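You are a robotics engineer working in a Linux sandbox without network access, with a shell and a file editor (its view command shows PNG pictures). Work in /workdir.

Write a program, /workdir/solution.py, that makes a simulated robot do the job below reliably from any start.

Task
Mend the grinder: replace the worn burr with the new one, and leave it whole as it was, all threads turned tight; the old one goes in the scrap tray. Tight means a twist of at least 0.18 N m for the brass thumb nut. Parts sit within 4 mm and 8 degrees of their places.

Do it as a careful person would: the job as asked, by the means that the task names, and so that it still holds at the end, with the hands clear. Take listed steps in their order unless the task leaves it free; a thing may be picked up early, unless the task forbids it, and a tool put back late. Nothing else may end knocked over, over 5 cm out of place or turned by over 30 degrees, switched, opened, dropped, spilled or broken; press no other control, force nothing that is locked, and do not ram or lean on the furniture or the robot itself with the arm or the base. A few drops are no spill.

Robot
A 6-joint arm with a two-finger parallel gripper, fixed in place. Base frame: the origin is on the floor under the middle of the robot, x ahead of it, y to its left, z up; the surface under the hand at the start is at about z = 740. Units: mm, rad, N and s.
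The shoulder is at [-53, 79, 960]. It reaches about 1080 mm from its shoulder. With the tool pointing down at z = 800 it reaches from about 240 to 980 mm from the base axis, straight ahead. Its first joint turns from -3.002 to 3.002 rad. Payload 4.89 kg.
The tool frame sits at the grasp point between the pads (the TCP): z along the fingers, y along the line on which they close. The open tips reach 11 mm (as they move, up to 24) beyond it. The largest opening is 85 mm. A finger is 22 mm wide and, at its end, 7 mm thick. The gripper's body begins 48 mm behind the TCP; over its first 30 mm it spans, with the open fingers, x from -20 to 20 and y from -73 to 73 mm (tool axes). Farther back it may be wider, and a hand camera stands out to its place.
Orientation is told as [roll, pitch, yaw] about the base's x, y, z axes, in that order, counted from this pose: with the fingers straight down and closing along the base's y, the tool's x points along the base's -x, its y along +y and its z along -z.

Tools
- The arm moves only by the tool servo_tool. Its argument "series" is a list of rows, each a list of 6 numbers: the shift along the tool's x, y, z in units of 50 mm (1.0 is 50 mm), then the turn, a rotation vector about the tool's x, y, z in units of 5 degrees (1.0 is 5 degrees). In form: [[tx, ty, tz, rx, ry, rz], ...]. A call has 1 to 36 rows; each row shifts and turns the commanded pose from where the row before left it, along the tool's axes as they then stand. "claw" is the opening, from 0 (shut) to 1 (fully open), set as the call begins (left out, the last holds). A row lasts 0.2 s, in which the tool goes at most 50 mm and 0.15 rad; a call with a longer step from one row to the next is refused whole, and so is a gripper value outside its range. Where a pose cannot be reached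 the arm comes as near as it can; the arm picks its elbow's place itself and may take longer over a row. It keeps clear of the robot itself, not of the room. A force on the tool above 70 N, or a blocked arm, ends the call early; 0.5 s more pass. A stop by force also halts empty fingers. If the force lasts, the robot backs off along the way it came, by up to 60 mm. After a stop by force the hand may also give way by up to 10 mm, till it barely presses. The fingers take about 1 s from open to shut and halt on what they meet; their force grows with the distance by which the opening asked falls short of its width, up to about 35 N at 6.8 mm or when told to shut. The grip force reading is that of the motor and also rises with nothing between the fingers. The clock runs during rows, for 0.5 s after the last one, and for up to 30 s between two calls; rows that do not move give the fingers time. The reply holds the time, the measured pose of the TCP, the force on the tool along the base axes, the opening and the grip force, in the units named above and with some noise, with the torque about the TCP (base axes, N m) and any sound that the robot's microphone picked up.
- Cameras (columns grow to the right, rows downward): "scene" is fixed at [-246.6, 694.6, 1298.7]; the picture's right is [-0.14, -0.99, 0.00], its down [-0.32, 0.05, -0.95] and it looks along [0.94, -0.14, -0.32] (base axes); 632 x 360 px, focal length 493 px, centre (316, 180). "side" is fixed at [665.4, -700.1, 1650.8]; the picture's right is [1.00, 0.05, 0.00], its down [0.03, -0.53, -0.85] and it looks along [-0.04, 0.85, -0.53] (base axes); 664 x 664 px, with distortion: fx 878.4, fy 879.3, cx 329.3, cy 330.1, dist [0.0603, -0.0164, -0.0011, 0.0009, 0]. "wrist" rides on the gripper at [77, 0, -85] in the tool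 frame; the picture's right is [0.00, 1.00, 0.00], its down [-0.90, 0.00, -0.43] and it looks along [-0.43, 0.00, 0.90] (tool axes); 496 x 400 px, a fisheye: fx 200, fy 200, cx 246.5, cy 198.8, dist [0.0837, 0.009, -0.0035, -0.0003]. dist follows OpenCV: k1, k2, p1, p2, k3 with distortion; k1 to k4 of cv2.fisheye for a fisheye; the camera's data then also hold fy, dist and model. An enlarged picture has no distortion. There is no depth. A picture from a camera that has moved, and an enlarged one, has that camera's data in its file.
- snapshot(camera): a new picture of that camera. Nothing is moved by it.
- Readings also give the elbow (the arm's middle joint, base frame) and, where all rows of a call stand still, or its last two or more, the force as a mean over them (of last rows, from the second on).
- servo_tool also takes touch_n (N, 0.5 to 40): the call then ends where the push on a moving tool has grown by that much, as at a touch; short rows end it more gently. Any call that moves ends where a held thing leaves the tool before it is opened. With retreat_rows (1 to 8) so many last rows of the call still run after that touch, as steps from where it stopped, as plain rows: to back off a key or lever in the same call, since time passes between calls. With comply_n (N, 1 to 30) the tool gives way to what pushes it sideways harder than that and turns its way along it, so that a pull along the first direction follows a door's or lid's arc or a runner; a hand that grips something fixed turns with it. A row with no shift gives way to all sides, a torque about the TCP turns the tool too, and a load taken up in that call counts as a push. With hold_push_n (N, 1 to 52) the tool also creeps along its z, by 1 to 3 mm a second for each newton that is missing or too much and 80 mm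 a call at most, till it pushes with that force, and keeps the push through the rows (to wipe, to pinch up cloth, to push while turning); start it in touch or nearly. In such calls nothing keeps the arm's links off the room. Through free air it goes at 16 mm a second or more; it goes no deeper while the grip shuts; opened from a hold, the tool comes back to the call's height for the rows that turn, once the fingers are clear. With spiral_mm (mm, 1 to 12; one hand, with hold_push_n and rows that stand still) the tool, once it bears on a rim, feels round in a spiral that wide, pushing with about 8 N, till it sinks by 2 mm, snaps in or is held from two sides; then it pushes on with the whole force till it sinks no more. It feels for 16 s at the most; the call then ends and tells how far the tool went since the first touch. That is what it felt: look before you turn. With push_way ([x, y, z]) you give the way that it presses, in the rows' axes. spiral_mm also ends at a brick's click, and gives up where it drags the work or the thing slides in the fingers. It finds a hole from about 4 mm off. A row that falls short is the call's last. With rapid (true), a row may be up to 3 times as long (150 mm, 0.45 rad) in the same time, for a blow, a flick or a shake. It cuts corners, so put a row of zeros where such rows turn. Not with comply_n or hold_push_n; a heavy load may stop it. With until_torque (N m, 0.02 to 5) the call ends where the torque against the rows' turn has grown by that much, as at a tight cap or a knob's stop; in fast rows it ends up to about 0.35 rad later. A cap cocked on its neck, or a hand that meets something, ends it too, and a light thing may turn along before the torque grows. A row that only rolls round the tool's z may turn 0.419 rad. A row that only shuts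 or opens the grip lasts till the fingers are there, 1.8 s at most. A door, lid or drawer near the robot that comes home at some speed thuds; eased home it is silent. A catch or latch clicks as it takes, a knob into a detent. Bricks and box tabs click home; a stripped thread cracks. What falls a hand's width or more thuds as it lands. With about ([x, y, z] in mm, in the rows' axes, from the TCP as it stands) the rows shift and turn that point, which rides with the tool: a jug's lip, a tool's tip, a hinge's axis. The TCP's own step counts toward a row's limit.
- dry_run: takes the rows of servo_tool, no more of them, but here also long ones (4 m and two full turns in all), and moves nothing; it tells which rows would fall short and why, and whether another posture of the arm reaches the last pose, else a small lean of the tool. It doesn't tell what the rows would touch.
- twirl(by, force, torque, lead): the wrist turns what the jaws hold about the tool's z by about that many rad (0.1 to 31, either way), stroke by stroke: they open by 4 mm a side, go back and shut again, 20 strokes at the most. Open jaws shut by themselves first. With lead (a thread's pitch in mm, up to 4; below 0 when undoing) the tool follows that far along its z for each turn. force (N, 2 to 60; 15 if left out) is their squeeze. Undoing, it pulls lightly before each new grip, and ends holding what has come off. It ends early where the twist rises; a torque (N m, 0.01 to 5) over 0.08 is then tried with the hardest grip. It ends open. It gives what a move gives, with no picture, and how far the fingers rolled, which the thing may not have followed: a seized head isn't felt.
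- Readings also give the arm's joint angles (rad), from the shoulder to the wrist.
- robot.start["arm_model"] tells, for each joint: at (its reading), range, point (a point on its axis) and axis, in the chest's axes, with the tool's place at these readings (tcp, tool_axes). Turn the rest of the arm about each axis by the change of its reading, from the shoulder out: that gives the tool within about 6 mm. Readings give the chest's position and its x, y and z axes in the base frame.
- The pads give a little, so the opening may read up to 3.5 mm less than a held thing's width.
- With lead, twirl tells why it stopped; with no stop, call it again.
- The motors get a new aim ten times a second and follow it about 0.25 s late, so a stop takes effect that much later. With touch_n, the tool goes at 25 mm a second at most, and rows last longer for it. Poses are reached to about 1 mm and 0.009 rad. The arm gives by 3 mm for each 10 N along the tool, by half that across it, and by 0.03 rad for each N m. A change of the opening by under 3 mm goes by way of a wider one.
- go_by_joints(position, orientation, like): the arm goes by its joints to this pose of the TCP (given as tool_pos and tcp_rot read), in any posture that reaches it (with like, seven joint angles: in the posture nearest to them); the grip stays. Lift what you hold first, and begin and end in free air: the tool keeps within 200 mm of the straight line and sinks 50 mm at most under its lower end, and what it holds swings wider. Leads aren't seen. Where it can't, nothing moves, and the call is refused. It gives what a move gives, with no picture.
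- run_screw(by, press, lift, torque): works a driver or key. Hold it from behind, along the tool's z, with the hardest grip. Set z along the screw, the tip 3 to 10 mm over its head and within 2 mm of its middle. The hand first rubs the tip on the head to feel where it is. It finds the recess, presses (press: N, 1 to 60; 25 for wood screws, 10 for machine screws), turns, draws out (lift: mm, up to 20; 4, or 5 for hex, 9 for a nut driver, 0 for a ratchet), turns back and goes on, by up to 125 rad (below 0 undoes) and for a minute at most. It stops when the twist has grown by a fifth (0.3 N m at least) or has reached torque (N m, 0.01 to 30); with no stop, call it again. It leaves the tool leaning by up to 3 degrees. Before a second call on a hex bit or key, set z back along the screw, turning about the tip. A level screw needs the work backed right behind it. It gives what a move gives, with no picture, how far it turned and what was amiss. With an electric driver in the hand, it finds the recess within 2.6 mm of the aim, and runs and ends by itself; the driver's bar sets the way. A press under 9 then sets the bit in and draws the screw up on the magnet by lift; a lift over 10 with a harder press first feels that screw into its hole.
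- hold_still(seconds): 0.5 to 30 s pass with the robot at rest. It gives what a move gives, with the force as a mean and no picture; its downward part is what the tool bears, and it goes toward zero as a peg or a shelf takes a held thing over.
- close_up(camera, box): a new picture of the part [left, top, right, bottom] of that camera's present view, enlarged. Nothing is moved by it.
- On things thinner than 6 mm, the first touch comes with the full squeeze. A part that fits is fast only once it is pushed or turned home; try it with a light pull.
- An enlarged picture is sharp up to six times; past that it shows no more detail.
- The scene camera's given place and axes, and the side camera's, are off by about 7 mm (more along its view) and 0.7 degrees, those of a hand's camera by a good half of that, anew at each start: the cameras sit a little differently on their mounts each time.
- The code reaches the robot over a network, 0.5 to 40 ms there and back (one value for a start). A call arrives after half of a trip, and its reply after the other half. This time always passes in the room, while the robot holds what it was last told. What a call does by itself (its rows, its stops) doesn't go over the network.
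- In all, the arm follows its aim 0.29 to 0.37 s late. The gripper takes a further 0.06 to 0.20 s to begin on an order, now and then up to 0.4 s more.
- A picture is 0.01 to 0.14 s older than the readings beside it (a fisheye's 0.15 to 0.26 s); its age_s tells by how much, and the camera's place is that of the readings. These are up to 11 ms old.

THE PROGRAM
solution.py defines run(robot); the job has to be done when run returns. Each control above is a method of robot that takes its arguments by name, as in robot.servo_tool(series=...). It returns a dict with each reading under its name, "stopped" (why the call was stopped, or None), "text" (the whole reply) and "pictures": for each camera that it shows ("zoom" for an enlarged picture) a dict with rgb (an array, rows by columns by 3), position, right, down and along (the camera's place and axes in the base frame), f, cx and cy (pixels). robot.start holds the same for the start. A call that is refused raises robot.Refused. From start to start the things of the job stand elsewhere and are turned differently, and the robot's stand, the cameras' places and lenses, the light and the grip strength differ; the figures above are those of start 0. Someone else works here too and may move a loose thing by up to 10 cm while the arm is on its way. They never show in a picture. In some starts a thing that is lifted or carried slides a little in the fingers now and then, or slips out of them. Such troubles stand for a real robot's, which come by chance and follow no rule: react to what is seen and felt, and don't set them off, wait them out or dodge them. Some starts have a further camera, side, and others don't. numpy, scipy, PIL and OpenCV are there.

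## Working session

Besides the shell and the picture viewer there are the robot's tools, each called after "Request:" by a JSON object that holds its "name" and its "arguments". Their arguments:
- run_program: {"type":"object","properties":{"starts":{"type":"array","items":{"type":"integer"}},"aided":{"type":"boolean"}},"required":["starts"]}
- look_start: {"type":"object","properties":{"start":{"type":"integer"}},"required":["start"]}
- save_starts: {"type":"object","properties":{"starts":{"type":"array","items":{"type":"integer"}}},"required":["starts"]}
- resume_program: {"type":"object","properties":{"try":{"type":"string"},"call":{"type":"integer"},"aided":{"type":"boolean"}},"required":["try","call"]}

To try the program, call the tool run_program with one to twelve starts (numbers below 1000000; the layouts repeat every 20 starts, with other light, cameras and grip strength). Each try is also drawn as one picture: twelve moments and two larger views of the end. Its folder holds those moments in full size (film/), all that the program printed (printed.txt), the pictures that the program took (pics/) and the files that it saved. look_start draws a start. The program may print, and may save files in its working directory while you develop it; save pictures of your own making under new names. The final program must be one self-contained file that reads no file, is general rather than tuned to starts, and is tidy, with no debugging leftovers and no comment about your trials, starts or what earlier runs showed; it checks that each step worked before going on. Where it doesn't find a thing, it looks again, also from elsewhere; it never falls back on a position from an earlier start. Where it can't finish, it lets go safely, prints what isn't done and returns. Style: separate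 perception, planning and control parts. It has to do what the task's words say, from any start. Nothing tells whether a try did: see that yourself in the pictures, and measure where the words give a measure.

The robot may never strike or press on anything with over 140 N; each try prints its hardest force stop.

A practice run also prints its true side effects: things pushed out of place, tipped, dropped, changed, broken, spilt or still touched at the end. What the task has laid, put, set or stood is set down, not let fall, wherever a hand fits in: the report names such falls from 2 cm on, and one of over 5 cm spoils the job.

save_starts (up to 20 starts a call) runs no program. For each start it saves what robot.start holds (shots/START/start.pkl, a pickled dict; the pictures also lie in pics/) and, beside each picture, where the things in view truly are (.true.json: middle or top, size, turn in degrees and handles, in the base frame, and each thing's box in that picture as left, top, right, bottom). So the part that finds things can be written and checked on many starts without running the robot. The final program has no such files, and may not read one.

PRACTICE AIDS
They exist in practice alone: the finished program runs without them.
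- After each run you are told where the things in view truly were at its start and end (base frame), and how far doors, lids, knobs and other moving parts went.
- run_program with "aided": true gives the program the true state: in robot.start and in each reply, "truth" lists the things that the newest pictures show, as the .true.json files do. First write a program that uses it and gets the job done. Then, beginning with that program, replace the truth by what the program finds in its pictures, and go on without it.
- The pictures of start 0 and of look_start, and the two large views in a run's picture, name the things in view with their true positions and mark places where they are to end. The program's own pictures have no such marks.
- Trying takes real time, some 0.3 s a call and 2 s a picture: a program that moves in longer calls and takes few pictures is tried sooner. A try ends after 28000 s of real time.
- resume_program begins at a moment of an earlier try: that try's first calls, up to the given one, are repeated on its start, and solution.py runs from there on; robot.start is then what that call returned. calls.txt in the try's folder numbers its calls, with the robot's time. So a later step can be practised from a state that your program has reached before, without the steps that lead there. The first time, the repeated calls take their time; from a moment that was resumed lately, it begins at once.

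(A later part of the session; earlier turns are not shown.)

```bash
cd /workdir && cat src/a_geometry.py src/c_vision.py src/d_models.py
```

```text
"""Replaces the worn burr of a coffee grinder.

The grinder is taken apart from the top, its parts are parked on the table, the worn burr goes in
the scrap tray, and all is put back over the new burr. Each step is a loop of looking, deciding
and acting, which ends only when a look shows the part where it belongs.
"""

from contextlib import suppress
from dataclasses import dataclass
from functools import lru_cache, partial
from itertools import product

import cv2
import numpy as np
from scipy import ndimage
from scipy.optimize import least_squares
from scipy.spatial.transform import Rotation


class Setback(Exception):
    """A step went wrong; the job looks again and retries."""


class Dropped(Setback):
    """The held part left the fingers."""


class Blocked(Setback):
    """There is no room for the fingers to take a part."""


class Stuck(Exception):
    """The job cannot go on."""


# =============================================================================
# Geometry (mm, rad, N)
# =============================================================================

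EX, EY, UP = np.eye(3)
FLAT = EX + EY


def unit(v):
    return v / np.maximum(np.linalg.norm(v, axis=-1, keepdims=True), 1e-9)


def turn(vector):
    return cv2.Rodrigues(np.array(vector, float))[0]


def turn_between(a, b):
    """The rotation vector, in base axes, that takes the orientation a to b."""
    return Rotation.from_matrix(b @ a.T).as_rotvec()


def swing(a, b):
    """The shortest rotation that takes the direction a to b."""
    return turn(unit(np.cross(a, b)) * angle(a, b))


def angle(a, b):
    return float(np.arccos(np.clip(unit(a) @ unit(b), -1, 1)))


def wrap(a, period=2 * np.pi):
    return (a + period / 2) % period - period / 2


def heading(yaw):
    return np.stack([np.cos(yaw), np.sin(yaw), np.zeros_like(yaw)], -1)


def apart(a, b):
    """Horizontal distance."""
    return np.linalg.norm((a - b) * FLAT, axis=-1)


def at_height(p, z):
    return p * FLAT + z * UP


def bearing(v):
    return float(np.arctan2(v[1], v[0]))


def circle(count):
    return np.arange(count) * 2 * np.pi / count


def sphere(count):
    """Directions spread evenly all round."""
    z = 1 - (2 * np.arange(count) + 1) / count
    return heading(2.4 * np.arange(count)) * np.sqrt(1 - z * z)[:, None] + np.outer(z, UP)


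def grid(*axes):
    return np.stack(np.meshgrid(*axes, indexing='ij'), -1).reshape(-1, len(axes)).astype(float)


def span(reach, step):
    count = int(np.ceil(reach / step))
    return step * np.arange(-count, count + 1)


class Pose:
    """A rigid placement: origin p and axes R."""

    def __init__(self, p=(0, 0, 0), R=np.eye(3)):
        self.p, self.R = np.array(p, float), np.array(R, float)

    @staticmethod
    def level(p, yaw=0.0):
        return Pose(p, turn(UP * yaw))

    def __matmul__(self, other):
        return Pose(self.apply(other.p), self.R @ other.R)

    def apply(self, points):
        return np.asarray(points, float) @ self.R.T + self.p

    def local(self, points):
        return (points - self.p) @ self.R

    def inverse(self):
        return Pose(-self.R.T @ self.p, self.R.T)

    def shifted(self, by):
        return Pose(self.p + by, self.R)

    def turned(self, rotation, about):
        return Pose(about + rotation @ (self.p - about), rotation @ self.R)

    def spun(self, by):
        return Pose(self.p, self.R @ turn(UP * by))

    def toward(self, other, share):
        return Pose(self.p + share * (other.p - self.p), turn(share * turn_between(self.R, other.R)) @ self.R)

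    @property
    def axis(self):
        return self.R[:, 2]

    @property
    def tilt(self):
        return angle(self.axis, UP)

    @property
    def yaw(self):
        return bearing(self.R[:, 0])


class Block:
    """A box between two corners in the frame of a pose."""

    def __init__(self, pose, low, high):
        self.pose = pose
        self.low, self.high = np.minimum(low, high).astype(float), np.maximum(low, high).astype(float)

    def distance(self, points):
        q = self.pose.local(points)
        out = np.maximum(self.low - q, q - self.high)
        return np.linalg.norm(np.maximum(out, 0), axis=-1) + np.minimum(out.max(-1), 0)

    def points(self, spacing=1e9):
        return self.pose.apply(grid(*[np.linspace(a, b, 2 + int((b - a) / spacing))
                                      for a, b in zip(self.low, self.high)]))

    def crossed(self, points, eye):
        """Whether the box lies between each point and the eye."""
        q = self.pose.local(points)
        way = self.pose.local(eye) - q + 1e-9
        a, b = (self.low - q) / way, (self.high - q) / way
        return np.minimum(a, b).max(-1).clip(0) < np.maximum(a, b).min(-1).clip(None, 1)


class Profile:
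    """A body turned round the z axis; its corners [(r, z), ...] run counter-clockwise."""

    CELL = 0.25

    def __init__(self, corners):
        self.corners = np.array(corners, float)
        self.low, self.high = np.array([0, self.corners[:, 1].min() - 30]), self.corners.max(0) + 30
        solid = np.zeros(self._cells(self.high) + 1, np.uint8)
        cv2.fillPoly(solid, [self._cells(self.corners)[:, ::-1].astype(np.int32)], 1)
        inside = ndimage.distance_transform_edt(solid)
        self._distance = self.CELL * (ndimage.distance_transform_edt(1 - solid) - np.maximum(inside - 1, 0))

    def _cells(self, rz):
        return np.rint((rz - self.low) / self.CELL).astype(int)

    def distance(self, points):
        rz = np.stack([np.hypot(points[..., 0], points[..., 1]), points[..., 2]], -1)
        near = np.clip(rz, self.low, self.high)
        cells = self._cells(near)
        return self._distance[cells[..., 0], cells[..., 1]] + np.linalg.norm(rz - near, axis=-1)

    def points(self, spacing=1e9):
        rz = np.vstack([np.linspace(a, b, 1 + int(np.linalg.norm(b - a) / spacing), endpoint=False)
                        for a, b in zip(self.corners, np.roll(self.corners, -1, axis=0))])
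        return np.vstack([r * heading(circle(max(16, int(2 * np.pi * r / spacing)))) + z * UP for r, z in rz])

    def crossed(self, points, eye):
        """Whether the body lies between each point on it and the eye."""
        depths = np.geomspace(0.6, 2.5 * np.abs(self.corners).max(), 70)
        return self.distance(points[:, None] + unit(eye - points)[:, None] * depths[:, None]).min(1) < 0


class Turned:
    """A turned body at a pose."""

    def __init__(self, pose, profile):
        self.pose, self.profile = pose, profile

    def distance(self, points):
        return self.profile.distance(self.pose.local(points))

    def points(self, spacing=1e9):
        return self.pose.apply(self.profile.points(spacing))


# =============================================================================
# Perception: pictures, and the fitting of shapes to their edges
# =============================================================================

class View:
    """A picture with its camera; that of the wrist is placed by the tool's pose and its mount."""

    def __init__(self, picture, tool=None, mount=None, screens=()):
        self.rgb = np.asarray(picture['rgb'])
        self.size = np.array(self.rgb.shape[1::-1])
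        axes = np.array([picture['right'], picture['down'], picture['along']], float).T
        self.camera = tool @ mount if mount else Pose(picture['position'], axes)
        self.tool, self.screens = tool, screens
        self.focal = np.array([picture['f'], picture.get('fy', picture['f'])], float)
        self.middle = np.array([picture['cx'], picture['cy']], float)
        self.fisheye = picture.get('model') == 'fisheye'
        self.lens = picture.get('dist')
        self._tensors = {}

    def project(self, points):
        q = self.camera.local(points)
        if self.fisheye:
            off = np.maximum(np.hypot(q[..., 0], q[..., 1]), 1e-9)
            a = np.arctan2(off, q[..., 2])
            xy = q[..., :2] * (a * np.polyval([*self.lens[::-1], 1], a * a) / off)[..., None]
        else:
            xy = q[..., :2] / np.maximum(q[..., 2:], 1e-3)
            if self.lens is not None:
                r2 = np.minimum((xy ** 2).sum(-1, keepdims=True), 1)
                xy = xy * (1 + self.lens[0] * r2 + self.lens[1] * r2 ** 2)
        return xy * self.focal + self.middle

    def scale(self, point):
        """Pixels to a millimetre at that point."""
        return self.focal[0] / np.linalg.norm(point - self.camera.p)

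    def doubt(self, point):
        """By how many millimetres the calibration may misplace that point."""
        return 0.35 * max(1.0, np.linalg.norm(point - self.camera.p) / 220) ** 2

    def shows(self, uv, margin=3):
        return ((uv >= margin) & (uv <= self.size - 1 - margin)).all(-1)

    def masked(self, points):
        """Which points lie behind one of the screens, such as the hand."""
        hidden = np.zeros(len(points), bool)
        for block in self.screens:
            hidden |= block.crossed(points, self.camera.p)
        return hidden

    def sample(self, image, uv):
        at = np.clip(np.rint(uv), 0, self.size - 1).astype(int)
        return image[at[..., 1], at[..., 0]]

    def colours(self, points):
        return self.sample(self.rgb, self.project(points))

    def normals(self, points, tangents):
        uv = self.project(points)
        return uv, unit(self.project(points + 0.2 * tangents) - uv)[..., ::-1] * [1, -1]

    def tensor(self, blur):
        """Per pixel: the squared colour slope, its two directional parts, and the noise floor."""
        blur = max(1.0, round(2 * blur) / 2)
        if blur not in self._tensors:
            tone = cv2.GaussianBlur(np.log(self.rgb.astype(np.float32) + 20), (0, 0), blur)
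            gy, gx = np.gradient(tone, axis=(0, 1))
            xx, yy, xy = (gx * gx).mean(2), (gy * gy).mean(2), (gx * gy).mean(2)
            floor = max(4 * np.percentile(xx + yy, 25), (0.004 / blur) ** 2)
            self._tensors[blur] = np.dstack([xx + yy, xx - yy, 2 * xy]), floor
        return self._tensors[blur]

    def agreement(self, uv, normals, blur):
        """From -1 to 1 for each point: does an edge with that normal pass there?"""
        tensor, floor = self.tensor(blur)
        t = self.sample(tensor, uv)
        nx, ny = normals[..., 0], normals[..., 1]
        along = t[..., 1] * (nx * nx - ny * ny) + t[..., 2] * 2 * nx * ny
        return along / (t[..., 0] + floor) * self.shows(uv)

    def sharp_edges(self, blur):
        """Per pixel: the two directional parts of the sharp edges near it, weighed against all round it."""
        tensor = cv2.GaussianBlur(self.tensor(blur / 3)[0], (0, 0), 0.7 * blur)
        floor = cv2.GaussianBlur(tensor[..., 0], (0, 0), 2.5 * blur) + (0.03 / blur) ** 2
        return tensor[..., 1:] / (tensor[..., 0] + floor)[..., None]

    def nearest_edges(self, uv, normals, reach):
        """For each point, the offset along its normal to the likeliest edge, and a weight."""
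        if not len(uv):
            return np.zeros((2, 0))
        tensor, floor = self.tensor(1.0)
        steps = span(reach + 1, 0.5)
        probe = (uv[:, None] + steps[:, None] * normals[:, None]).astype(np.float32)
        t = cv2.remap(tensor, probe[..., 0], probe[..., 1], cv2.INTER_CUBIC)
        nx, ny = normals[:, :1], normals[:, 1:]
        power = np.maximum(t[..., 1] * (nx * nx - ny * ny) + t[..., 2] * 2 * nx * ny, 0)
        slope = np.sqrt(power)
        left, mid, right = slope[:, :-2], slope[:, 1:-1], slope[:, 2:]
        clear = (power / (np.abs(t[..., 0]) + floor))[:, 1:-1]
        merit = ((mid > left) & (mid >= right) & (clear > 0.4)) * np.sqrt(mid) \
            * np.exp(-0.5 * (steps[1:-1] / reach) ** 2)
        best = np.arange(len(uv)), merit.argmax(1)
        bend = np.minimum(left[best] - 2 * mid[best] + right[best], -1e-9)
        offset = steps[1:-1][best[1]] + 0.25 * np.clip((left[best] - right[best]) / bend, -1, 1)
        return offset, np.minimum(clear[best], 1) * (merit[best] > 0) * self.shows(uv)


class Shape:
    """The edges of a thing: those of a turned profile, and further straight ones.

    rims lists the profile's corners that always show as edges, soft those that show only in
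    outline; lobes gives the height of six waves round some of the rims.
    """

    def __init__(self, corners=(), rims=(), soft=(), lobes=None, lines=(), spacing=3.0):
        self.corners = np.array(corners, float).reshape(-1, 2)
        self.profile = Profile(corners) if corners else None
        self.spacing = spacing
        self._soft = {i: self._rim(*self.corners[i], 0) for i in soft}
        curves = [self._rim(*self.corners[i], (lobes or {}).get(i, 0)) for i in rims]
        curves += [self._line(np.array(a, float), np.array(b, float))
                   for line in lines for a, b in zip(line, line[1:])]
        self.points, self.tangents = map(np.vstack, zip(*curves))

    def _rim(self, r, z, wave):
        a = circle(max(24, int(2 * np.pi * r / self.spacing)))
        ring = [heading(b) * (r + wave * np.cos(6 * b))[:, None] + z * UP for b in (a, a + 1e-3)]
        return ring[0], unit(ring[1] - ring[0])

    def _line(self, a, b):
        count = max(1, int(np.linalg.norm(b - a) / self.spacing))
        return a + np.outer((np.arange(count) + 0.5) / count, b - a), np.tile(unit(b - a), (count, 1))

    def _outline(self, eye):
        """Where the turned surface bends away from the eye: on its flanks and at its soft corners."""
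        reach = max(np.hypot(eye[0], eye[1]), 1e-6)
        for (r0, z0), (r1, z1) in zip(self.corners, self.corners[1:]):
            if z1 - z0 > 1:
                cosine = (r0 + (r0 - r1) * (z0 - eye[2]) / (z1 - z0)) / reach
                for side in (-1, 1) if abs(cosine) < 1 else ():
                    way = heading(bearing(eye) + side * np.arccos(cosine))
                    yield self._line(way * r0 + z0 * UP, way * r1 + z1 * UP)
        for corner, (points, tangents) in self._soft.items():
            sight = np.c_[np.cross(tangents, UP) @ eye, np.full(len(points), eye[2])] - self.corners[corner]
            before, after = np.diff(self.corners[corner - 1:corner + 2], axis=0)[:, ::-1] * [1, -1]
            grazed = (sight @ before) * (sight @ after) < 0
            yield points[grazed], tangents[grazed]

    def facing(self, eye):
        """Points and tangents of the edges that show from the eye, all in the shape's frame."""
        points, tangents = map(np.vstack, zip((self.points, self.tangents), *self._outline(eye)))
        seen = ~self.profile.crossed(points, eye) if self.profile else slice(None)
        return points[seen], tangents[seen]

    def edges(self, pose, view):
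        """The edges that face the view and are not behind its screens."""
        points, tangents = self.facing(pose.local(view.camera.p))
        seen = ~view.masked(pose.apply(points))
        return points[seen], tangents[seen]


def support(shape, pose, views):
    """The share of a shape's edges that the pictures bear out, all directions counting alike."""
< truncated lines 386-466 >
...rmals in pairs])


def solve(misfit, start):
    """Robust least squares over unknowns that are each expected to lie within about 1."""
    def terms(x):
        m = misfit(x)
        return np.concatenate([np.sign(m) * np.sqrt(np.log1p(m * m)), x])
    return least_squares(terms, start, max_nfev=15).x


def refine(shape, pose, views, freedom, reach=2.0):
    """Settles a pose on the edges; each row of freedom is a likely shift and turn, in base axes."""
    def moved(start, x):
        twist = x @ freedom
        return Pose(start.p + twist[:3], turn(twist[3:]) @ start.R)

    for share in (1, 0.6, 0.35, 0.2):
        misfit = match_edges(shape, pose, views, reach * share)
        pose = moved(pose, solve(lambda x: misfit(moved(pose, x)), np.zeros(len(freedom))))
    return pose


def freedom(shifts=(), turns=()):
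    return np.array([[*s, 0, 0, 0] for s in shifts] + [[0, 0, 0, *t] for t in turns], float)


# =============================================================================
# What the things look like. Each has its origin under its middle, and z up.
# =============================================================================

TABLE_HEIGHT = 740.0
THREAD_PITCH = 1.25
TIGHT_TORQUE, UNDOING_TORQUE = 0.18, 0.6
WARM, GREY, BLUE = (0.22, np.inf), (-np.inf, 0.22), (-np.inf, -0.3)


def rectangle(x0, x1, y0, y1, z):
    return [(x0, y0, z), (x1, y0, z), (x1, y1, z), (x0, y1, z), (x0, y0, z)]


@dataclass(frozen=True)
class Hold:
    """A place by which a part can be gripped."""
    height: float           # over the part's foot
    width: float            # between the pads
    opening: float          # of the fingers, to pass it
    leeway: float = 0.0     # how much higher or lower it may be
    offset: float = 0.0     # from the part's axis
    endwise: bool = False   # whether the pads press along that axis

    def felt(self, width, slack):
        """Whether fingers that halt at this width have it between them."""
        return width > 0.8 and abs(width - self.width) < slack


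@dataclass(eq=False)
class Part:
    name: str
    shape: Shape
    seat: float             # its foot over the table, when fitted
    entry: float            # how far above the seat it first meets the grinder
    proof: float            # the share of its edges that must show, for it to count as seen
    top_hold: Hold          # where the fingertips are when it is gripped from above
    holds: tuple            # where the pads can grip it in other attitudes
    rests: tuple            # the tilts, in degrees, at which it can lie still
    play: float = 0.8       # how far off the shaft it may seem when fitted
    stray: float = 12.0     # how far from where it is expected a first look searches for it
    facets: int = 24        # the number of directions from which it can be gripped from above
    period: float = 0.0     # the turn after which it sits the same; 0 if any turn will do
    keyed: bool = False     # whether its turn can be seen
    tabs: np.ndarray = None  # points on its orange tabs
    even: bool = False      # whether it is the same upside down
    steadiness: float = 0.55  # scales how far it may lean when it is let go
    tint: tuple = None      # the limits of its warmth over the table's, where that tells it apart

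    @property
    def radius(self):
        return self.shape.corners[:, 0].max()

    @property
    def height(self):
        return self.shape.corners[:, 1].max()

    @property
    def size(self):
        """How far it extends from its middle."""
        return np.hypot(self.radius, self.height / 2)

    @property
    def lean(self):
        """How far it may lean when it is let go, and still come to stand."""
        return self.steadiness * np.arctan2(self.shape.corners[1, 0], self.height / 2)

    def middle(self, pose):
        return pose.apply(UP * self.height / 2)

    def extent(self, pose):
        """The heights of its lowest and its highest point."""
        r, z = self.shape.corners.T
        along, across = pose.p[2] + z * np.cos(pose.tilt), r * np.sin(pose.tilt)
        return (along - across).min(), (along + across).max()

    def resting(self, R, spot):
        """Its pose when turned by R, with its middle over the spot and its lowest point on that level."""
        pose = Pose(spot - R @ UP * self.height / 2, R)
        return pose.shifted(UP * (spot[2] - self.extent(pose)[0]))

    def turned_like(self, pose, former):
        """The pose, spun about its axis toward the former one as far as it then looks the same."""
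        spin = bearing(swing(former.axis, pose.axis) @ former.R[:, 0] @ pose.R)
        return pose.spun(spin - wrap(spin, self.period) if self.keyed else spin)

    def nearest_rest(self, pose):
        return 0.0 if pose.tilt < self.lean else min(np.radians(self.rests), key=lambda tilt: abs(tilt - pose.tilt))

    def tabs_hinder(self, hold, spin):
        """Whether its tabs are in the way of fingers that close on the hold from that direction."""
        return self.tabs is not None and hold.height < self.tabs[:, 2].max() and abs(np.cos(spin)) < 0.55

    def settled(self, pose, level):
        """The pose that it is likely to take when let go over that level."""
        tilt = self.nearest_rest(pose)
        axis = heading(bearing(pose.axis)) * np.sin(tilt) + UP * np.cos(tilt)
        return self.resting(swing(pose.axis, axis) @ pose.R, at_height(self.middle(pose), level))

    def solid(self, pose):
        return Turned(pose, self.shape.profile)


BURR_SHAPE = Shape([(4.5, 0), (18, 0), (18, 6), (16.4, 14), (12, 24), (4.5, 24), (4.5, 0)],
                   rims=[0, 1, 4, 5], soft=[2, 3], spacing=1.2)
BURR = dict(shape=BURR_SHAPE, seat=115, entry=46, proof=0.5, rests=(0, 114, 180), top_hold=Hold(2, 35, 47),
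            holds=(Hold(4.5, 35.5, 42, 2), Hold(12, 24, 31, endwise=True)))
WORN_BURR = Part('worn burr', tint=WARM, **BURR)
NEW_BURR = Part('new burr', tint=GREY, **BURR)
AUGER = Part(
    'auger',
    Shape([(4.4, 0), (11, 0), (11, 12), (4.4, 12), (4.4, 0)], rims=[0, 1, 2, 3],
          lobes={0: 0.25, 1: 0.6, 2: 0.6, 3: 0.25}, spacing=1.0),
    seat=139, entry=22, proof=0.53, rests=(0, 90), facets=6, period=np.pi / 3, keyed=True, even=True, tint=GREY,
    top_hold=Hold(2, 21.4, 38), holds=(Hold(6, 22, 28, 4), Hold(6, 12, 18, endwise=True)))
NUT = Part(
    'thumb nut',
    Shape([(4.5, 0), (8, 0), (8, 4), (13.9, 4.1), (13.9, 14.8), (4.6, 15), (4.5, 0)],
          rims=[0, 1, 3, 4, 5], spacing=1.2),
    seat=151, entry=10, proof=0.53, rests=(0, 90, 180), play=0.0, tint=WARM,
    top_hold=Hold(4, 27, 42), holds=(Hold(9.5, 27.5, 34, 3.5), Hold(7.5, 15, 21, endwise=True)))
CARRIER = Part(
    'ring carrier',
    Shape([(16.5, 0), (36, 0), (36, 7), (45, 7), (45, 12), (28, 12), (28, 23), (22, 23), (22, 33.5),
           (20.5, 35), (16.5, 35), (16.5, 0)], rims=[4, 5, 6, 10], soft=[1, 3, 8, 9],
          lines=[rectangle(35, 50, -5, 5, 13), rectangle(-50, -35, -5, 5, 13)], spacing=2.0),
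    seat=117, entry=49, proof=0.47, rests=(0, 136, 180), play=2.3, period=np.pi, keyed=True, steadiness=1.19,
    tabs=grid([-48, -45, -42, -39, 39, 42, 45, 48], span(5, 0.5), [13]),
    top_hold=Hold(25, 44, 62), holds=(Hold(30, 44, 54, 2), Hold(3, 72, 84, 1)))
GASKET = Part(
    'gasket',
    Shape([(22.4, 0), (27.8, 0), (27.8, 11), (22.4, 11), (22.4, 0)], rims=[0, 1, 2, 3], spacing=1.5),
    seat=129, entry=23, proof=0.32, rests=(0, 90), play=2.6, stray=4, period=2 * np.pi, even=True, tint=BLUE,
    top_hold=Hold(3, 55.6, 68), holds=(Hold(5.5, 55.6, 66, 2), Hold(5.5, 11, 18, endwise=True)))
HOPPER = Part(
    'hopper',
    Shape([(22.3, 0), (26, 0), (26, 15), (50, 60), (50, 85), (47, 85), (47, 61), (20.7, 12.5),
           (22.3, 12), (22.3, 0)], rims=[0, 4, 5, 7], soft=[1, 3]),
    seat=140, entry=26, proof=0.4, rests=(0, 68, 180), play=2.6, period=2 * np.pi,
    top_hold=Hold(67, 4, 26, offset=48.2),
    holds=(Hold(74, 4, 26, offset=48.2), Hold(74, 4, 26, offset=-48.2), Hold(8, 52, 66, 2)))
LID = Part(
    'lid',
    Shape([(0, 0), (46, 0), (46, 7), (50.8, 7.7), (50.8, 9.9), (11, 11.5), (11.5, 26.5), (10, 28), (0, 28)],
          rims=[5], soft=[1, 3, 4, 6, 7]),
    seat=218, entry=7, proof=0.65, rests=(0, 156), play=3.3, period=2 * np.pi, tint=GREY,
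    top_hold=Hold(13, 23, 45), holds=(Hold(21, 23, 40, 3),))

# In the order of taking off, and of fitting. The gasket rides on the carrier, unless that is upset.
COVERS = [LID, HOPPER, CARRIER, NUT, AUGER]
STACK = [NEW_BURR, AUGER, NUT, CARRIER, GASKET, HOPPER, LID]

# The grinder's origin is under its shaft; its slots lie along x and its front looks along -y.
BODY_TOP = rectangle(-54, 54, -54, 54, 106)
GRINDER_BODY = Shape(lines=[BODY_TOP, [(-56.5, -60, 8), (-56.5, -116, 8), (56.5, -116, 8), (56.5, -60, 8)]])
GRINDER_TOP = Shape(
    [(0, 106), (46.8, 106), (46.8, 123), (38, 123), (38, 110), (20.8, 110), (20.8, 115), (4, 115), (4, 160),
     (3.1, 161), (0, 161)], rims=[2, 3, 6, 9], spacing=2.0,
    lines=[BODY_TOP] + [[(38 * a, 7.4 * b, 123), (46 * a, 8.6 * b, 123)] for a in (-1, 1) for b in (-1, 1)])
TRAY = Shape(lines=[[(-55, 50 * side, 28), (55, 50 * side, 28)] for side in (-1, 1)]
             + [[(65 * side, -40, 28), (65 * side, 40, 28)] for side in (-1, 1)])
TRAY_FLOOR = 4.0
CARD = Shape(lines=[[(-210, 0, 1), (210, 0, 1), (210, 152, 266), (-210, 152, 266), (-210, 0, 1)]], spacing=8.0)


def grinder_solids(pose):
    return [Block(pose, (-55, -55, 0), (55, 55, 108)), Block(pose, (-57, -116, 0), (57, 57, 10)),
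            Block(pose, (-16, -90, 30), (16, -55, 85)), Turned(pose, GRINDER_TOP.profile)]


def tray_solids(pose):
    return [Block(pose, (-65, -50, 0), (65, 50, TRAY_FLOOR))] \
        + [Block(pose, (-65, 46 * side, 0), (65, 50 * side, 28)) for side in (-1, 1)] \
        + [Block(pose, (61 * side, -50, 0), (65 * side, 50, 28)) for side in (-1, 1)]


def card_solids(pose):
    return [Block(pose @ Pose(R=turn(EX * np.arctan2(266, 152))), (-210, 0, -165), (210, 308, 0))]


FULL_OPENING = 85.0
TOOL_DOWN = np.diag([-1.0, 1.0, -1.0])
CAMERA_PLACE = np.array([77.0, 0, -85])
CAMERA_BLOCK = (38, -20, -130), (100, 20, -82)


def tip_reach(width):
    """How far the fingertips stand beyond the TCP."""
    return np.sqrt(57.15 ** 2 - (width / 2 - 5.3) ** 2) - 32.85


def hand_blocks(tool, width):
    """The four pieces of the two fingertips, then the rest of the hand but for its camera."""
    y, z = width / 2, tip_reach(width)
    finger = [((-11, y, z - 12), (11, y + 7, z)), ((-11, y, z - 41), (11, y + 13, z - 12)),
              ((-14, y, z - 55), (14, y + 32, z - 41)), ((-20, 0, -100), (20, min(75, y + 55), min(z - 55, -40)))]
    return [Block(tool, np.multiply(low, (1, side, 1)), np.multiply(high, (1, side, 1)))
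            for low, high in finger for side in (-1, 1)] \
        + [Block(tool, (-36, -36, -280), (36, 36, -100)), Block(tool, (-54, -17, -125), (-31, 17, -83))]


class Scene:
    """What is believed of the table and the things on it."""

    def __init__(self):
        self.level = TABLE_HEIGHT
        self.table = self.grinder = self.tray = self.card = self.missing = None
        self.poses = {}
        self.turns = {}

    def seat(self, part):
        return self.grinder @ Pose.level(UP * part.seat, self.turns.get(part, 0.0))

    def move_grinder(self, pose):
        """Takes the grinder to be at this pose, with all that sits on it."""
        for part, old in self.poses.items():
            if self.on_axis(part, old):
                self.poses[part] = pose @ self.grinder.inverse() @ old
        self.grinder = pose

    def solids(self, but=None):
        fixed = [(self.grinder, grinder_solids), (self.tray, tray_solids), (self.card, card_solids)]
        omitted = [but, self.missing]
        if but is GASKET and CARRIER in self.poses and not self.on_table(CARRIER, self.poses[CARRIER]):
            omitted.append(CARRIER)  # whose solid takes in the gasket's seat
        return [solid for pose, build in fixed if pose for solid in build(pose)] \
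            + [part.solid(pose) for part, pose in self.poses.items() if part not in omitted]

    def distance(self, points, but=None):
        """From each point to the nearest thing that stands on the table."""
        nearest = np.full(points.shape[:-1], 1e3)
        for solid in self.solids(but):
            nearest = np.minimum(nearest, solid.distance(points))
        return nearest

    def room(self, points, but=None):
        """From each point to the table or the nearest thing on it."""
        return np.minimum(self.distance(points, but), points[..., 2] - self.level)

    def neighbours(self, part, pose):
        """The parts that lie beside this one, but not in the tray; the topmost first."""
        near = [other for other, at in self.poses.items()
                if other is not part and self.on_table(other, at) == self.on_table(part, pose)
                and apart(at.p, pose.p) < other.radius + part.radius + 60 and not self.in_tray(at.p)]
        return sorted(near, key=lambda other: -other.extent(self.poses[other])[1])

    def screens(self):
        """What hides parts that lie behind it."""
        return [Block(self.grinder, (-52, -52, 0), (52, 52, 102))] if self.grinder else []

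    @property
    def berth(self):
        """The further room that the hand keeps from everything, since a missing part may lie on it."""
        return 2 * self.missing.radius if self.missing else 0.0

    def on_axis(self, part, pose):
        return apart(part.middle(pose), self.grinder.p) < 8 and pose.p[2] > self.level + 100

    def seated(self, part, pose):
        return (self.on_axis(part, pose) and abs(pose.p[2] - self.level - part.seat) < 2.5
                and pose.tilt < np.radians(4))

    def corrected(self, part, pose):
        """The pose, rid of the errors that the part's seat or the table rules out."""
        if self.seated(part, pose):
            return Pose.level(at_height(pose.p, self.level + part.seat), pose.yaw)
        if pose.tilt < 0.09 and abs(pose.p[2] - self.level) < 2.5:
            return Pose.level(at_height(part.middle(pose), self.level), pose.yaw)
        return pose.shifted(UP * max(0, self.level - part.extent(pose)[0]))

    def twisted(self, part, pose):
        return part.keyed and abs(wrap(pose.yaw - self.seat(part).yaw, part.period)) > np.radians(6)

    def on_table(self, part, pose):
        return part.extent(pose)[0] < self.level + 15

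    def past_spout(self, points):
        """Whether the way from the shaft to these points leads over the spout, on which a part might catch."""
        x, y, _ = self.grinder.local(points).T
        return np.abs(x) < -0.6 * y

    def in_tray(self, point):
        return self.tray is not None and (np.abs(self.tray.local(point))[:2] < (58, 43)).all()

    def floor(self, point):
        """The height of the table, or of the tray's floor, under a point."""
        return self.level + TRAY_FLOOR * self.in_tray(point)
```

```bash
cd /workdir && sed -n 380,470p src/c_vision.py >/dev/null; tail -n +150 src/c_vision.py | head -110
```

```text
        """Points and tangents of the edges that show from the eye, all in the shape's frame."""
        points, tangents = map(np.vstack, zip((self.points, self.tangents), *self._outline(eye)))
        seen = ~self.profile.crossed(points, eye) if self.profile else slice(None)
        return points[seen], tangents[seen]

    def edges(self, pose, view):
        """The edges that face the view and are not behind its screens."""
        points, tangents = self.facing(pose.local(view.camera.p))
        seen = ~view.masked(pose.apply(points))
        return points[seen], tangents[seen]


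def support(shape, pose, views):
    """The share of a shape's edges that the pictures bear out, all directions counting alike."""
    total, count = 0.0, 0
    for view in views:
        points, tangents = shape.edges(pose, view)
        uv, normals = view.normals(pose.apply(points), tangents @ pose.R.T)
        uv, normals = uv[view.shows(uv)], normals[view.shows(uv)]
        if len(uv):
            slack = max(1.2, view.doubt(pose.p) * view.scale(pose.p))
            offset, weight = view.nearest_edges(uv, normals, max(2.5, 0.7 * slack))
            marks = weight * (np.abs(offset) < slack)
            total += len(uv) * np.average(marks, weights=1 / ((normals @ normals.T) ** 8).sum(1))
            count += len(uv)
    return total / max(count, 30)


def scan(shape, poses, views, shifts, step):
    """Tries each pose at each shift; returns (agreement, pose) for each, the best first."""
    results = []
    for pose in poses:
        total, count = np.zeros(len(shifts)), 0
        for view in views:
            points, tangents = shape.edges(pose, view)
            every = max(1, len(points) // 90)
            points, tangents = pose.apply(points[::every]), tangents[::every] @ pose.R.T
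            uv, normals = view.normals(points + shifts[:, None], tangents)
            total += view.agreement(uv, normals, 0.5 * step * view.scale(pose.p)).sum(1)
            count += len(points)
        results.append((total.max() / max(count, 30), pose.shifted(shifts[total.argmax()])))
    return sorted(results, key=lambda result: -result[0])


def sweep(shape, poses, views, middle, reach, step, room):
    """A scan in three dimensions, fast enough for very many poses; returns them shifted, the best first.

    The poses lie round the middle, and are shifted by up to reach along each axis. The pictures'
    edges are cast into a lattice once, sorted by their direction, so that trying a pose at all
    shifts takes only a few sums. A pose loses marks where room(points) is below zero.
    """
    def some(points):
        return points[np.linspace(0, len(points) - 1, 60).astype(int)]

    skin = shape.profile.points(step)
    size = np.linalg.norm(poses[0].apply(np.vstack([skin, shape.points])) - middle, axis=1).max()
    axes = [span(each + size + 2 * step, step) for each in reach]
    shifts, strides = grid(*axes), [len(axes[1]) * len(axes[2]), len(axes[2]), 1]
    cells = np.flatnonzero((np.abs(shifts) <= reach).all(1))
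    clash = (60 * np.clip(room(middle + shifts) + step, -3, 0)).astype(np.int16)
    casts = []
    for view in views:
        uv = view.project(middle + shifts)
        edges = view.sample(view.sharp_edges(0.5 * step * view.scale(middle)), uv) * view.shows(uv)[:, None]
        casts.append([(60 * edges @ way[:2]).astype(np.int16) for way in heading(circle(8))])
    results = []
    for pose in poses:
        lattices, places = [clash] * 60, [some(skin)]
        for view, cast in zip(views, casts):
            points, tangents = map(some, shape.facing(pose.local(view.camera.p)))
            normals = view.normals(pose.apply(points), tangents @ pose.R.T)[1]
            lattices += [cast[round(bearing(normal) * 8 / np.pi) % 8] for normal in normals]
            places.append(points)
        starts = cells[0] + np.rint((pose.apply(np.vstack(places)) - middle) / step).astype(int) @ strides
        total = np.zeros(cells[-1] + 1 - cells[0], np.int16)
        for lattice, start in zip(lattices, starts):
            total += lattice[start:start + len(total)]
        marks = total[cells - cells[0]]
        results.append((marks.max(), pose.shifted(shifts[cells[marks.argmax()]])))
    return [pose for _, pose in sorted(results, key=lambda result: -result[0])]


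def match_edges(shape, pose, views, reach):
    """Pairs model points with picture edges up to reach (mm) away; gives a misfit function."""
    pairs = []
    for view in views:
        points, tangents = shape.edges(pose, view)
        uv, normals = view.normals(pose.apply(points), tangents @ pose.R.T)
        scale = view.scale(pose.p)
        offset, weight = view.nearest_edges(uv, normals, max(1.5, reach * scale))
        pairs.append((view, points, uv + offset[:, None] * normals,
                      normals * (weight / max(1.0, 0.3 * reach * scale))[:, None]))
    return lambda trial: np.concatenate(
        [((view.project(trial.apply(points)) - goal) * normals).sum(1)
         for view, points, goal, normals in pairs])


def solve(misfit, start):
    """Robust least squares over unknowns that are each expected to lie within about 1."""
    def terms(x):
        m = misfit(x)
        return np.concatenate([np.sign(m) * np.sqrt(np.log1p(m * m)), x])
    return least_squares(terms, start, max_nfev=15).x


def refine(shape, pose, views, freedom, reach=2.0):
    """Settles a pose on the edges; each row of freedom is a likely shift and turn, in base axes."""
    def moved(start, x):
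        twist = x @ freedom
        return Pose(start.p + twist[:3], turn(twist[3:]) @ start.R)
```

```bash
cd /workdir && cat src/e_detect.py
```

```text
# =============================================================================
# Perception: finding the things
# =============================================================================

SLIDING = freedom([3 * EX, 3 * EY], [0.05 * UP])


def square(reach, step):
    return grid(span(reach, step), span(reach, step), [0])


def ground_points(view, pixels, z):
    """Where the rays through these pixels meet the level z, and whether they do so nearby."""
    xy = (np.asarray(pixels, float) - view.middle) / view.focal
    if view.fisheye:
        a = np.linspace(0, 1.5, 60)
        bent = a * np.polyval([*view.lens[::-1], 1], a * a)
        xy = unit(xy) * np.tan(np.interp(np.linalg.norm(xy, axis=1), bent, a))[:, None]
    rays = unit(np.c_[xy, np.ones(len(xy))]) @ view.camera.R.T
    lengths = (z - view.camera.p[2]) / np.minimum(rays[:, 2], -1e-3)
    return view.camera.p + rays * lengths[:, None], lengths < 2000


def red_pixels(view):
    red, green, blue = cv2.GaussianBlur(view.rgb, (0, 0), 1).astype(float).transpose(2, 0, 1)
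    mask = (red > 1.8 * green) & (red > 1.8 * blue) & (green < 1.45 * blue + 4) & (red > 40)
    return cv2.morphologyEx(mask.astype(np.uint8), cv2.MORPH_CLOSE, np.ones((7, 7), np.uint8))


def spot_red_body(view, level):
    """Rough places of red things of about the grinder's size, the likeliest first."""
    _, _, stats, centres = cv2.connectedComponentsWithStats(red_pixels(view))
    points, near = ground_points(view, centres, level + 60)
    places = []
    for point, area in zip(points[1:][near[1:]], stats[1:, cv2.CC_STAT_AREA][near[1:]]):
        size = area / view.scale(point) ** 2
        if 2000 < size < 30000 and 250 < apart(point, 0) < 1100:
            places.append((size, at_height(point, level)))
    return [place for _, place in sorted(places, key=lambda entry: -entry[0])]


def find_fixture(shape, views, around, shifts, step, yaws):
    """The support and pose of a thing that stands level, at one of these shifts and turns."""
    fits = []
    for _, pose in scan(shape, [Pose.level(around, yaw) for yaw in yaws], views, shifts, step)[:3]:
        pose = refine(shape, pose, views, SLIDING * 3, 1.5 * step)
        turned = [pose.spun(by) for by in span(0.04, 0.02)]
        finer = scan(shape, turned, views, square(step, step / 4), step / 4)[0][1]
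        fits += [pose, refine(shape, finer, views, SLIDING, step / 3)]
    return max(((support(shape, pose, views), pose) for pose in fits), key=lambda fit: fit[0])


def find_body(view, guess):
    """The support and pose of the grinder's body, which its colour tells from the square base before it."""
    fits = [find_fixture(GRINDER_BODY, [view], guess, square(105, 5), 5, yaws) for yaws in circle(48).reshape(4, -1)]
    reds = [red_pixels(view)[cover(view, grinder_solids(pose)[:1], 2)].sum() for _, pose in fits]
    return max((fit for fit, red in zip(fits, reds) if red >= 0.94 * max(reds)), key=lambda fit: fit[0])


def calibrate(views, lid, mount):
    """The wrist camera's true mount and the lid's pose, from views of the lid from all sides."""
    misfits = []
    for view in views:
        pose = scan(LID.shape, [lid], [view], square(16, 2), 2)[0][1]
        pose = refine(LID.shape, pose, [view], freedom(4 * np.eye(3)), 4.0)
        misfits.append(match_edges(LID.shape, pose, [view], 0.6))

    def place(x):
        trial = mount @ Pose(3 * x[:3], turn(0.006 * x[3:6]))
        for view in views:
            view.camera = view.tool @ trial
        return trial, lid.shifted(x[6:] * [20, 20, 1])

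    def misfit(x, softness):
        pose = place(x)[1]
        return np.concatenate([each(pose) for each in misfits]) / softness

    x = np.zeros(9)
    for softness in (30, 8, 2):
        x = solve(lambda trial: misfit(trial, softness), x)
    for reach in (1.0, 0.5):
        misfits = [match_edges(LID.shape, place(x)[1], views, reach)]
        x = solve(lambda trial: misfit(trial, 1), x)
    return place(x)


class TableMap:
    """Where the table shows bare, on a grid round the grinder."""

    STEP = 5.0

    def __init__(self, views, middle):
        self.origin = middle - 800 * FLAT
        cells = np.arange(0, 1600, self.STEP)
        self.points = (self.origin + grid(cells, cells, [0])).reshape(len(cells), len(cells), 3)
        near = apart(self.points, middle) < 250
        self.bare = np.zeros(near.shape, bool)
        colours = []
        for view in views:
            uv = view.project(self.points)
            calm = (view.tensor(1.0)[0][..., 0] < 0.02 ** 2) & (view.rgb.max(2) > 60)
            patches = view.sample(ndimage.label(ndimage.binary_opening(calm))[0], uv) * view.shows(uv)
            seen = patches == np.bincount(patches[near & (patches > 0)], minlength=2).argmax()
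            self.bare |= seen & (patches > 0)
            colours.append(view.sample(view.rgb, uv[seen & near]))
        self.warmth = warmth(np.vstack(colours))
        whole = np.zeros(near.shape, np.uint8)
        cv2.fillConvexPoly(whole, cv2.convexHull(np.argwhere(self.bare)[:, ::-1].astype(np.int32)), 1)
        self._to_edge = ndimage.distance_transform_edt(whole) * self.STEP
        self._to_clutter = ndimage.distance_transform_edt(self.bare) * self.STEP
        self._patch = ndimage.label(self._to_clutter < 20)[0]

    def _look_up(self, image, points):
        at = np.clip(np.rint((points - self.origin)[..., :2] / self.STEP), 0, len(image) - 1).astype(int)
        return image[at[..., 0], at[..., 1]]

    def to_edge(self, points):
        return self._look_up(self._to_edge, points)

    def to_clutter(self, points):
        return self._look_up(self._to_clutter, points)

    def patch(self, points):
        """The number of the patch of clutter that each point lies in or beside."""
        return self._look_up(self._patch, points)

    def cells(self, every):
        points = self.points[::every, ::every].reshape(-1, 3)
        return points[self.to_edge(points) > 0]


def warmth(colours):
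    """How much redder than blue these colours are."""
    colours = colours.astype(float) + 5
    return float(np.median(np.log(colours[:, 0] / colours[:, 2])))


def find_on_table(shape, views, scene, every, yaws, proof, screens=()):
    """The pose of a fixture anywhere on the table but behind these screens; or None."""
    cells = scene.table.cells(every)
    cells = cells[(apart(cells, scene.grinder.p) > 110) & (scene.table.to_clutter(cells) < 20)]
    for block, view in product(screens, views):
        cells = cells[~block.crossed(cells + UP * 15, view.camera.p)]
    patches = scene.table.patch(cells)
    fits = [find_fixture(shape, views, scene.grinder.p, (cells[patches == patch] - scene.grinder.p) * FLAT,
                         every * TableMap.STEP, scene.grinder.yaw + np.radians(yaws))
            for patch in np.argsort(-np.bincount(patches))[:5] if patch in patches]
    quality, pose = max(fits, key=lambda fit: fit[0], default=(0.0, None))
    return pose if quality > proof else None


def cover(view, solids, margin):
    """The pixels on which these solids show."""
    mask = np.zeros(view.size[::-1], np.uint8)
    for solid in solids:
        points = solid.points(20)
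        points = points[view.camera.local(points)[:, 2] > 20]
        if len(points) > 2:
            outline = np.clip(view.project(points), -8000, 8000).astype(np.int32)
            cv2.fillConvexPoly(mask, cv2.convexHull(outline), 1)
    return ndimage.distance_transform_edt(mask == 0) < margin if mask.any() else mask > 0


def strange_spots(view, scene, part):
    """Places on the table where the view shows a thing that is not accounted for, the most like the part first."""
    free = ~cover(view, [*scene.solids(but=part), *view.screens], 6)
    weighted = np.dstack([np.log(view.rgb + 20.0), np.ones(free.shape)]) * free[..., None]
    fine, coarse = [blurred[..., :3] / (blurred[..., 3:] + 1e-6)
                    for blurred in (cv2.GaussianBlur(weighted, (0, 0), blur) for blur in (1.2, 4))]
    busy = free & (np.abs(fine - coarse).max(2) > 0.03)
    points, near = ground_points(view, np.argwhere(busy)[:, ::-1], scene.level)
    busy[busy] = near & (scene.table.to_edge(points) > 15)
    busy = ndimage.binary_fill_holes(ndimage.binary_closing(busy, iterations=4))
    labels, count = ndimage.label(ndimage.binary_opening(busy, np.ones((7, 7))))
    spots = []
    for label in range(1, count + 1):
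        points = ground_points(view, np.argwhere(labels == label)[:, ::-1], scene.level + part.height / 2)[0]
        (x, y), sides, _ = cv2.minAreaRect(points[:, :2].astype(np.float32))
        spots.append((np.abs(np.log(np.divide(sides, 2 * part.radius + 6))).max(), np.array([x, y, scene.level])))
    return [spot for misfit, spot in sorted(spots, key=lambda entry: entry[0]) if misfit < 1]


def or_better(part, pose, views, leeway):
    """The support and the pose as it is, or fitted with more leeway if that is clearly better."""
    freer = refine(part.shape, pose, views, leeway, 3.0)
    plain, better = support(part.shape, pose, views), support(part.shape, freer, views)
    differs = angle(freer.axis, pose.axis) > np.radians(2) or np.linalg.norm(freer.p - pose.p) > 1.5
    return (better, freer) if differs and better > plain + 0.06 else (plain, pose)


def right_colour(part, pose, views, scene):
    if part.tint is None:
        return True
    colours = np.vstack([view.colours(part.solid(pose).points(3)) for view in views])
    return part.tint[0] < warmth(colours) - scene.table.warmth < part.tint[1]


def orange(colours):
    red, green, blue = np.log(colours.T + 10.0)
    return np.clip(np.minimum(red - green, green - blue), 0.1, 0.3).mean()


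def find_turn(part, pose, views):
    """The pose, spun to where the part's orange tabs or its lobes show."""
    if not part.keyed:
        return pose
    spins = [pose.spun(by) for by in span(part.period / 2, 0.02)]
    if part.tabs is None:
        return scan(part.shape, spins, views, np.zeros((1, 3)), 1.0)[0][1]
    return max(spins, key=lambda spin: sum(orange(view.colours(spin.apply(part.tabs))) for view in views))


def find_part(part, guess, views, scene):
    """The support and pose of a part that lies about as guessed."""
    step = 1.0 if part.radius < 30 else 2.0
    pose = find_turn(part, scan(part.shape, [guess], views, square(part.stray, step), step)[0][1], views)
    turns = [0.1 * UP] * bool(part.keyed or np.sin(pose.tilt) > 0.2)
    pose = refine(part.shape, pose, views, freedom([3 * EX, 3 * EY], turns), 1.5 * step)
    if not right_colour(part, pose, views, scene):
        return 0.0, None
    turns = [0.05 * pose.R[:, 0], 0.05 * pose.R[:, 1]] + [0.1 * pose.axis] * part.keyed
    return or_better(part, pose, views, freedom(3 * np.eye(3), turns))


def find_anyhow(part, views, scene, middle, reach):
    """The support and pose of a part that lies in any attitude, within reach of the middle along each axis."""
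    step = max(2.0, part.radius / 11)
    poses = [Pose(middle - axis * part.height / 2, swing(UP, axis))
             for axis in sphere(200) if axis[2] > 0 or not part.even]
    ranked, guesses = sweep(part.shape, poses, views, middle, reach, step, partial(scene.room, but=part)), []
    for pose in ranked:
        if len(guesses) < 8 and all(np.linalg.norm(pose.p - other.p) > 4 * step or angle(pose.axis, other.axis) > 0.35
                                    for other in guesses):
            guesses += [pose] if part.even else [pose, min(ranked, key=lambda other: other.axis @ pose.axis)]
    fits = [fit_freely(part, pose, views, 1.5 * step) for pose in guesses]
    fits = [pose for pose in fits if scene.room(part.solid(pose).points(5), part).min() > -2 - step]
    fits = [(support(part.shape, pose, views), pose) for pose in fits if right_colour(part, pose, views, scene)]
    return max(fits, key=lambda fit: fit[0], default=(0.0, None))


def fit_freely(part, pose, views, reach):
    """Fits a part that may be shifted, tipped and turned."""
    tips = [0.2 * pose.R[:, 0], 0.2 * pose.R[:, 1]]
    pose = find_turn(part, refine(part.shape, pose, views, freedom(3 * np.eye(3), tips), reach), views)
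    return refine(part.shape, pose, views, freedom(3 * np.eye(3), tips + [0.1 * pose.axis] * part.keyed), reach / 2)


def find_in_hand(part, pose, view):
    """The support and pose of a held part, which may have slid or tipped between the pads."""
    x, y, z = view.tool.R.T
    slides = grid(span(5, 1), [0], np.arange(-4.0, 13)) @ view.tool.R.T
    pose = find_turn(part, scan(part.shape, [pose], [view], slides, 1.0)[0][1], [view])
    shifts, spin = [2 * x, y, 2 * z], [0.05 * pose.axis] * part.keyed
    pose = refine(part.shape, pose, [view], freedom(shifts, spin), 1.5)
    return or_better(part, pose, [view], freedom(shifts, spin + [0.1 * x, 0.1 * y]))
```

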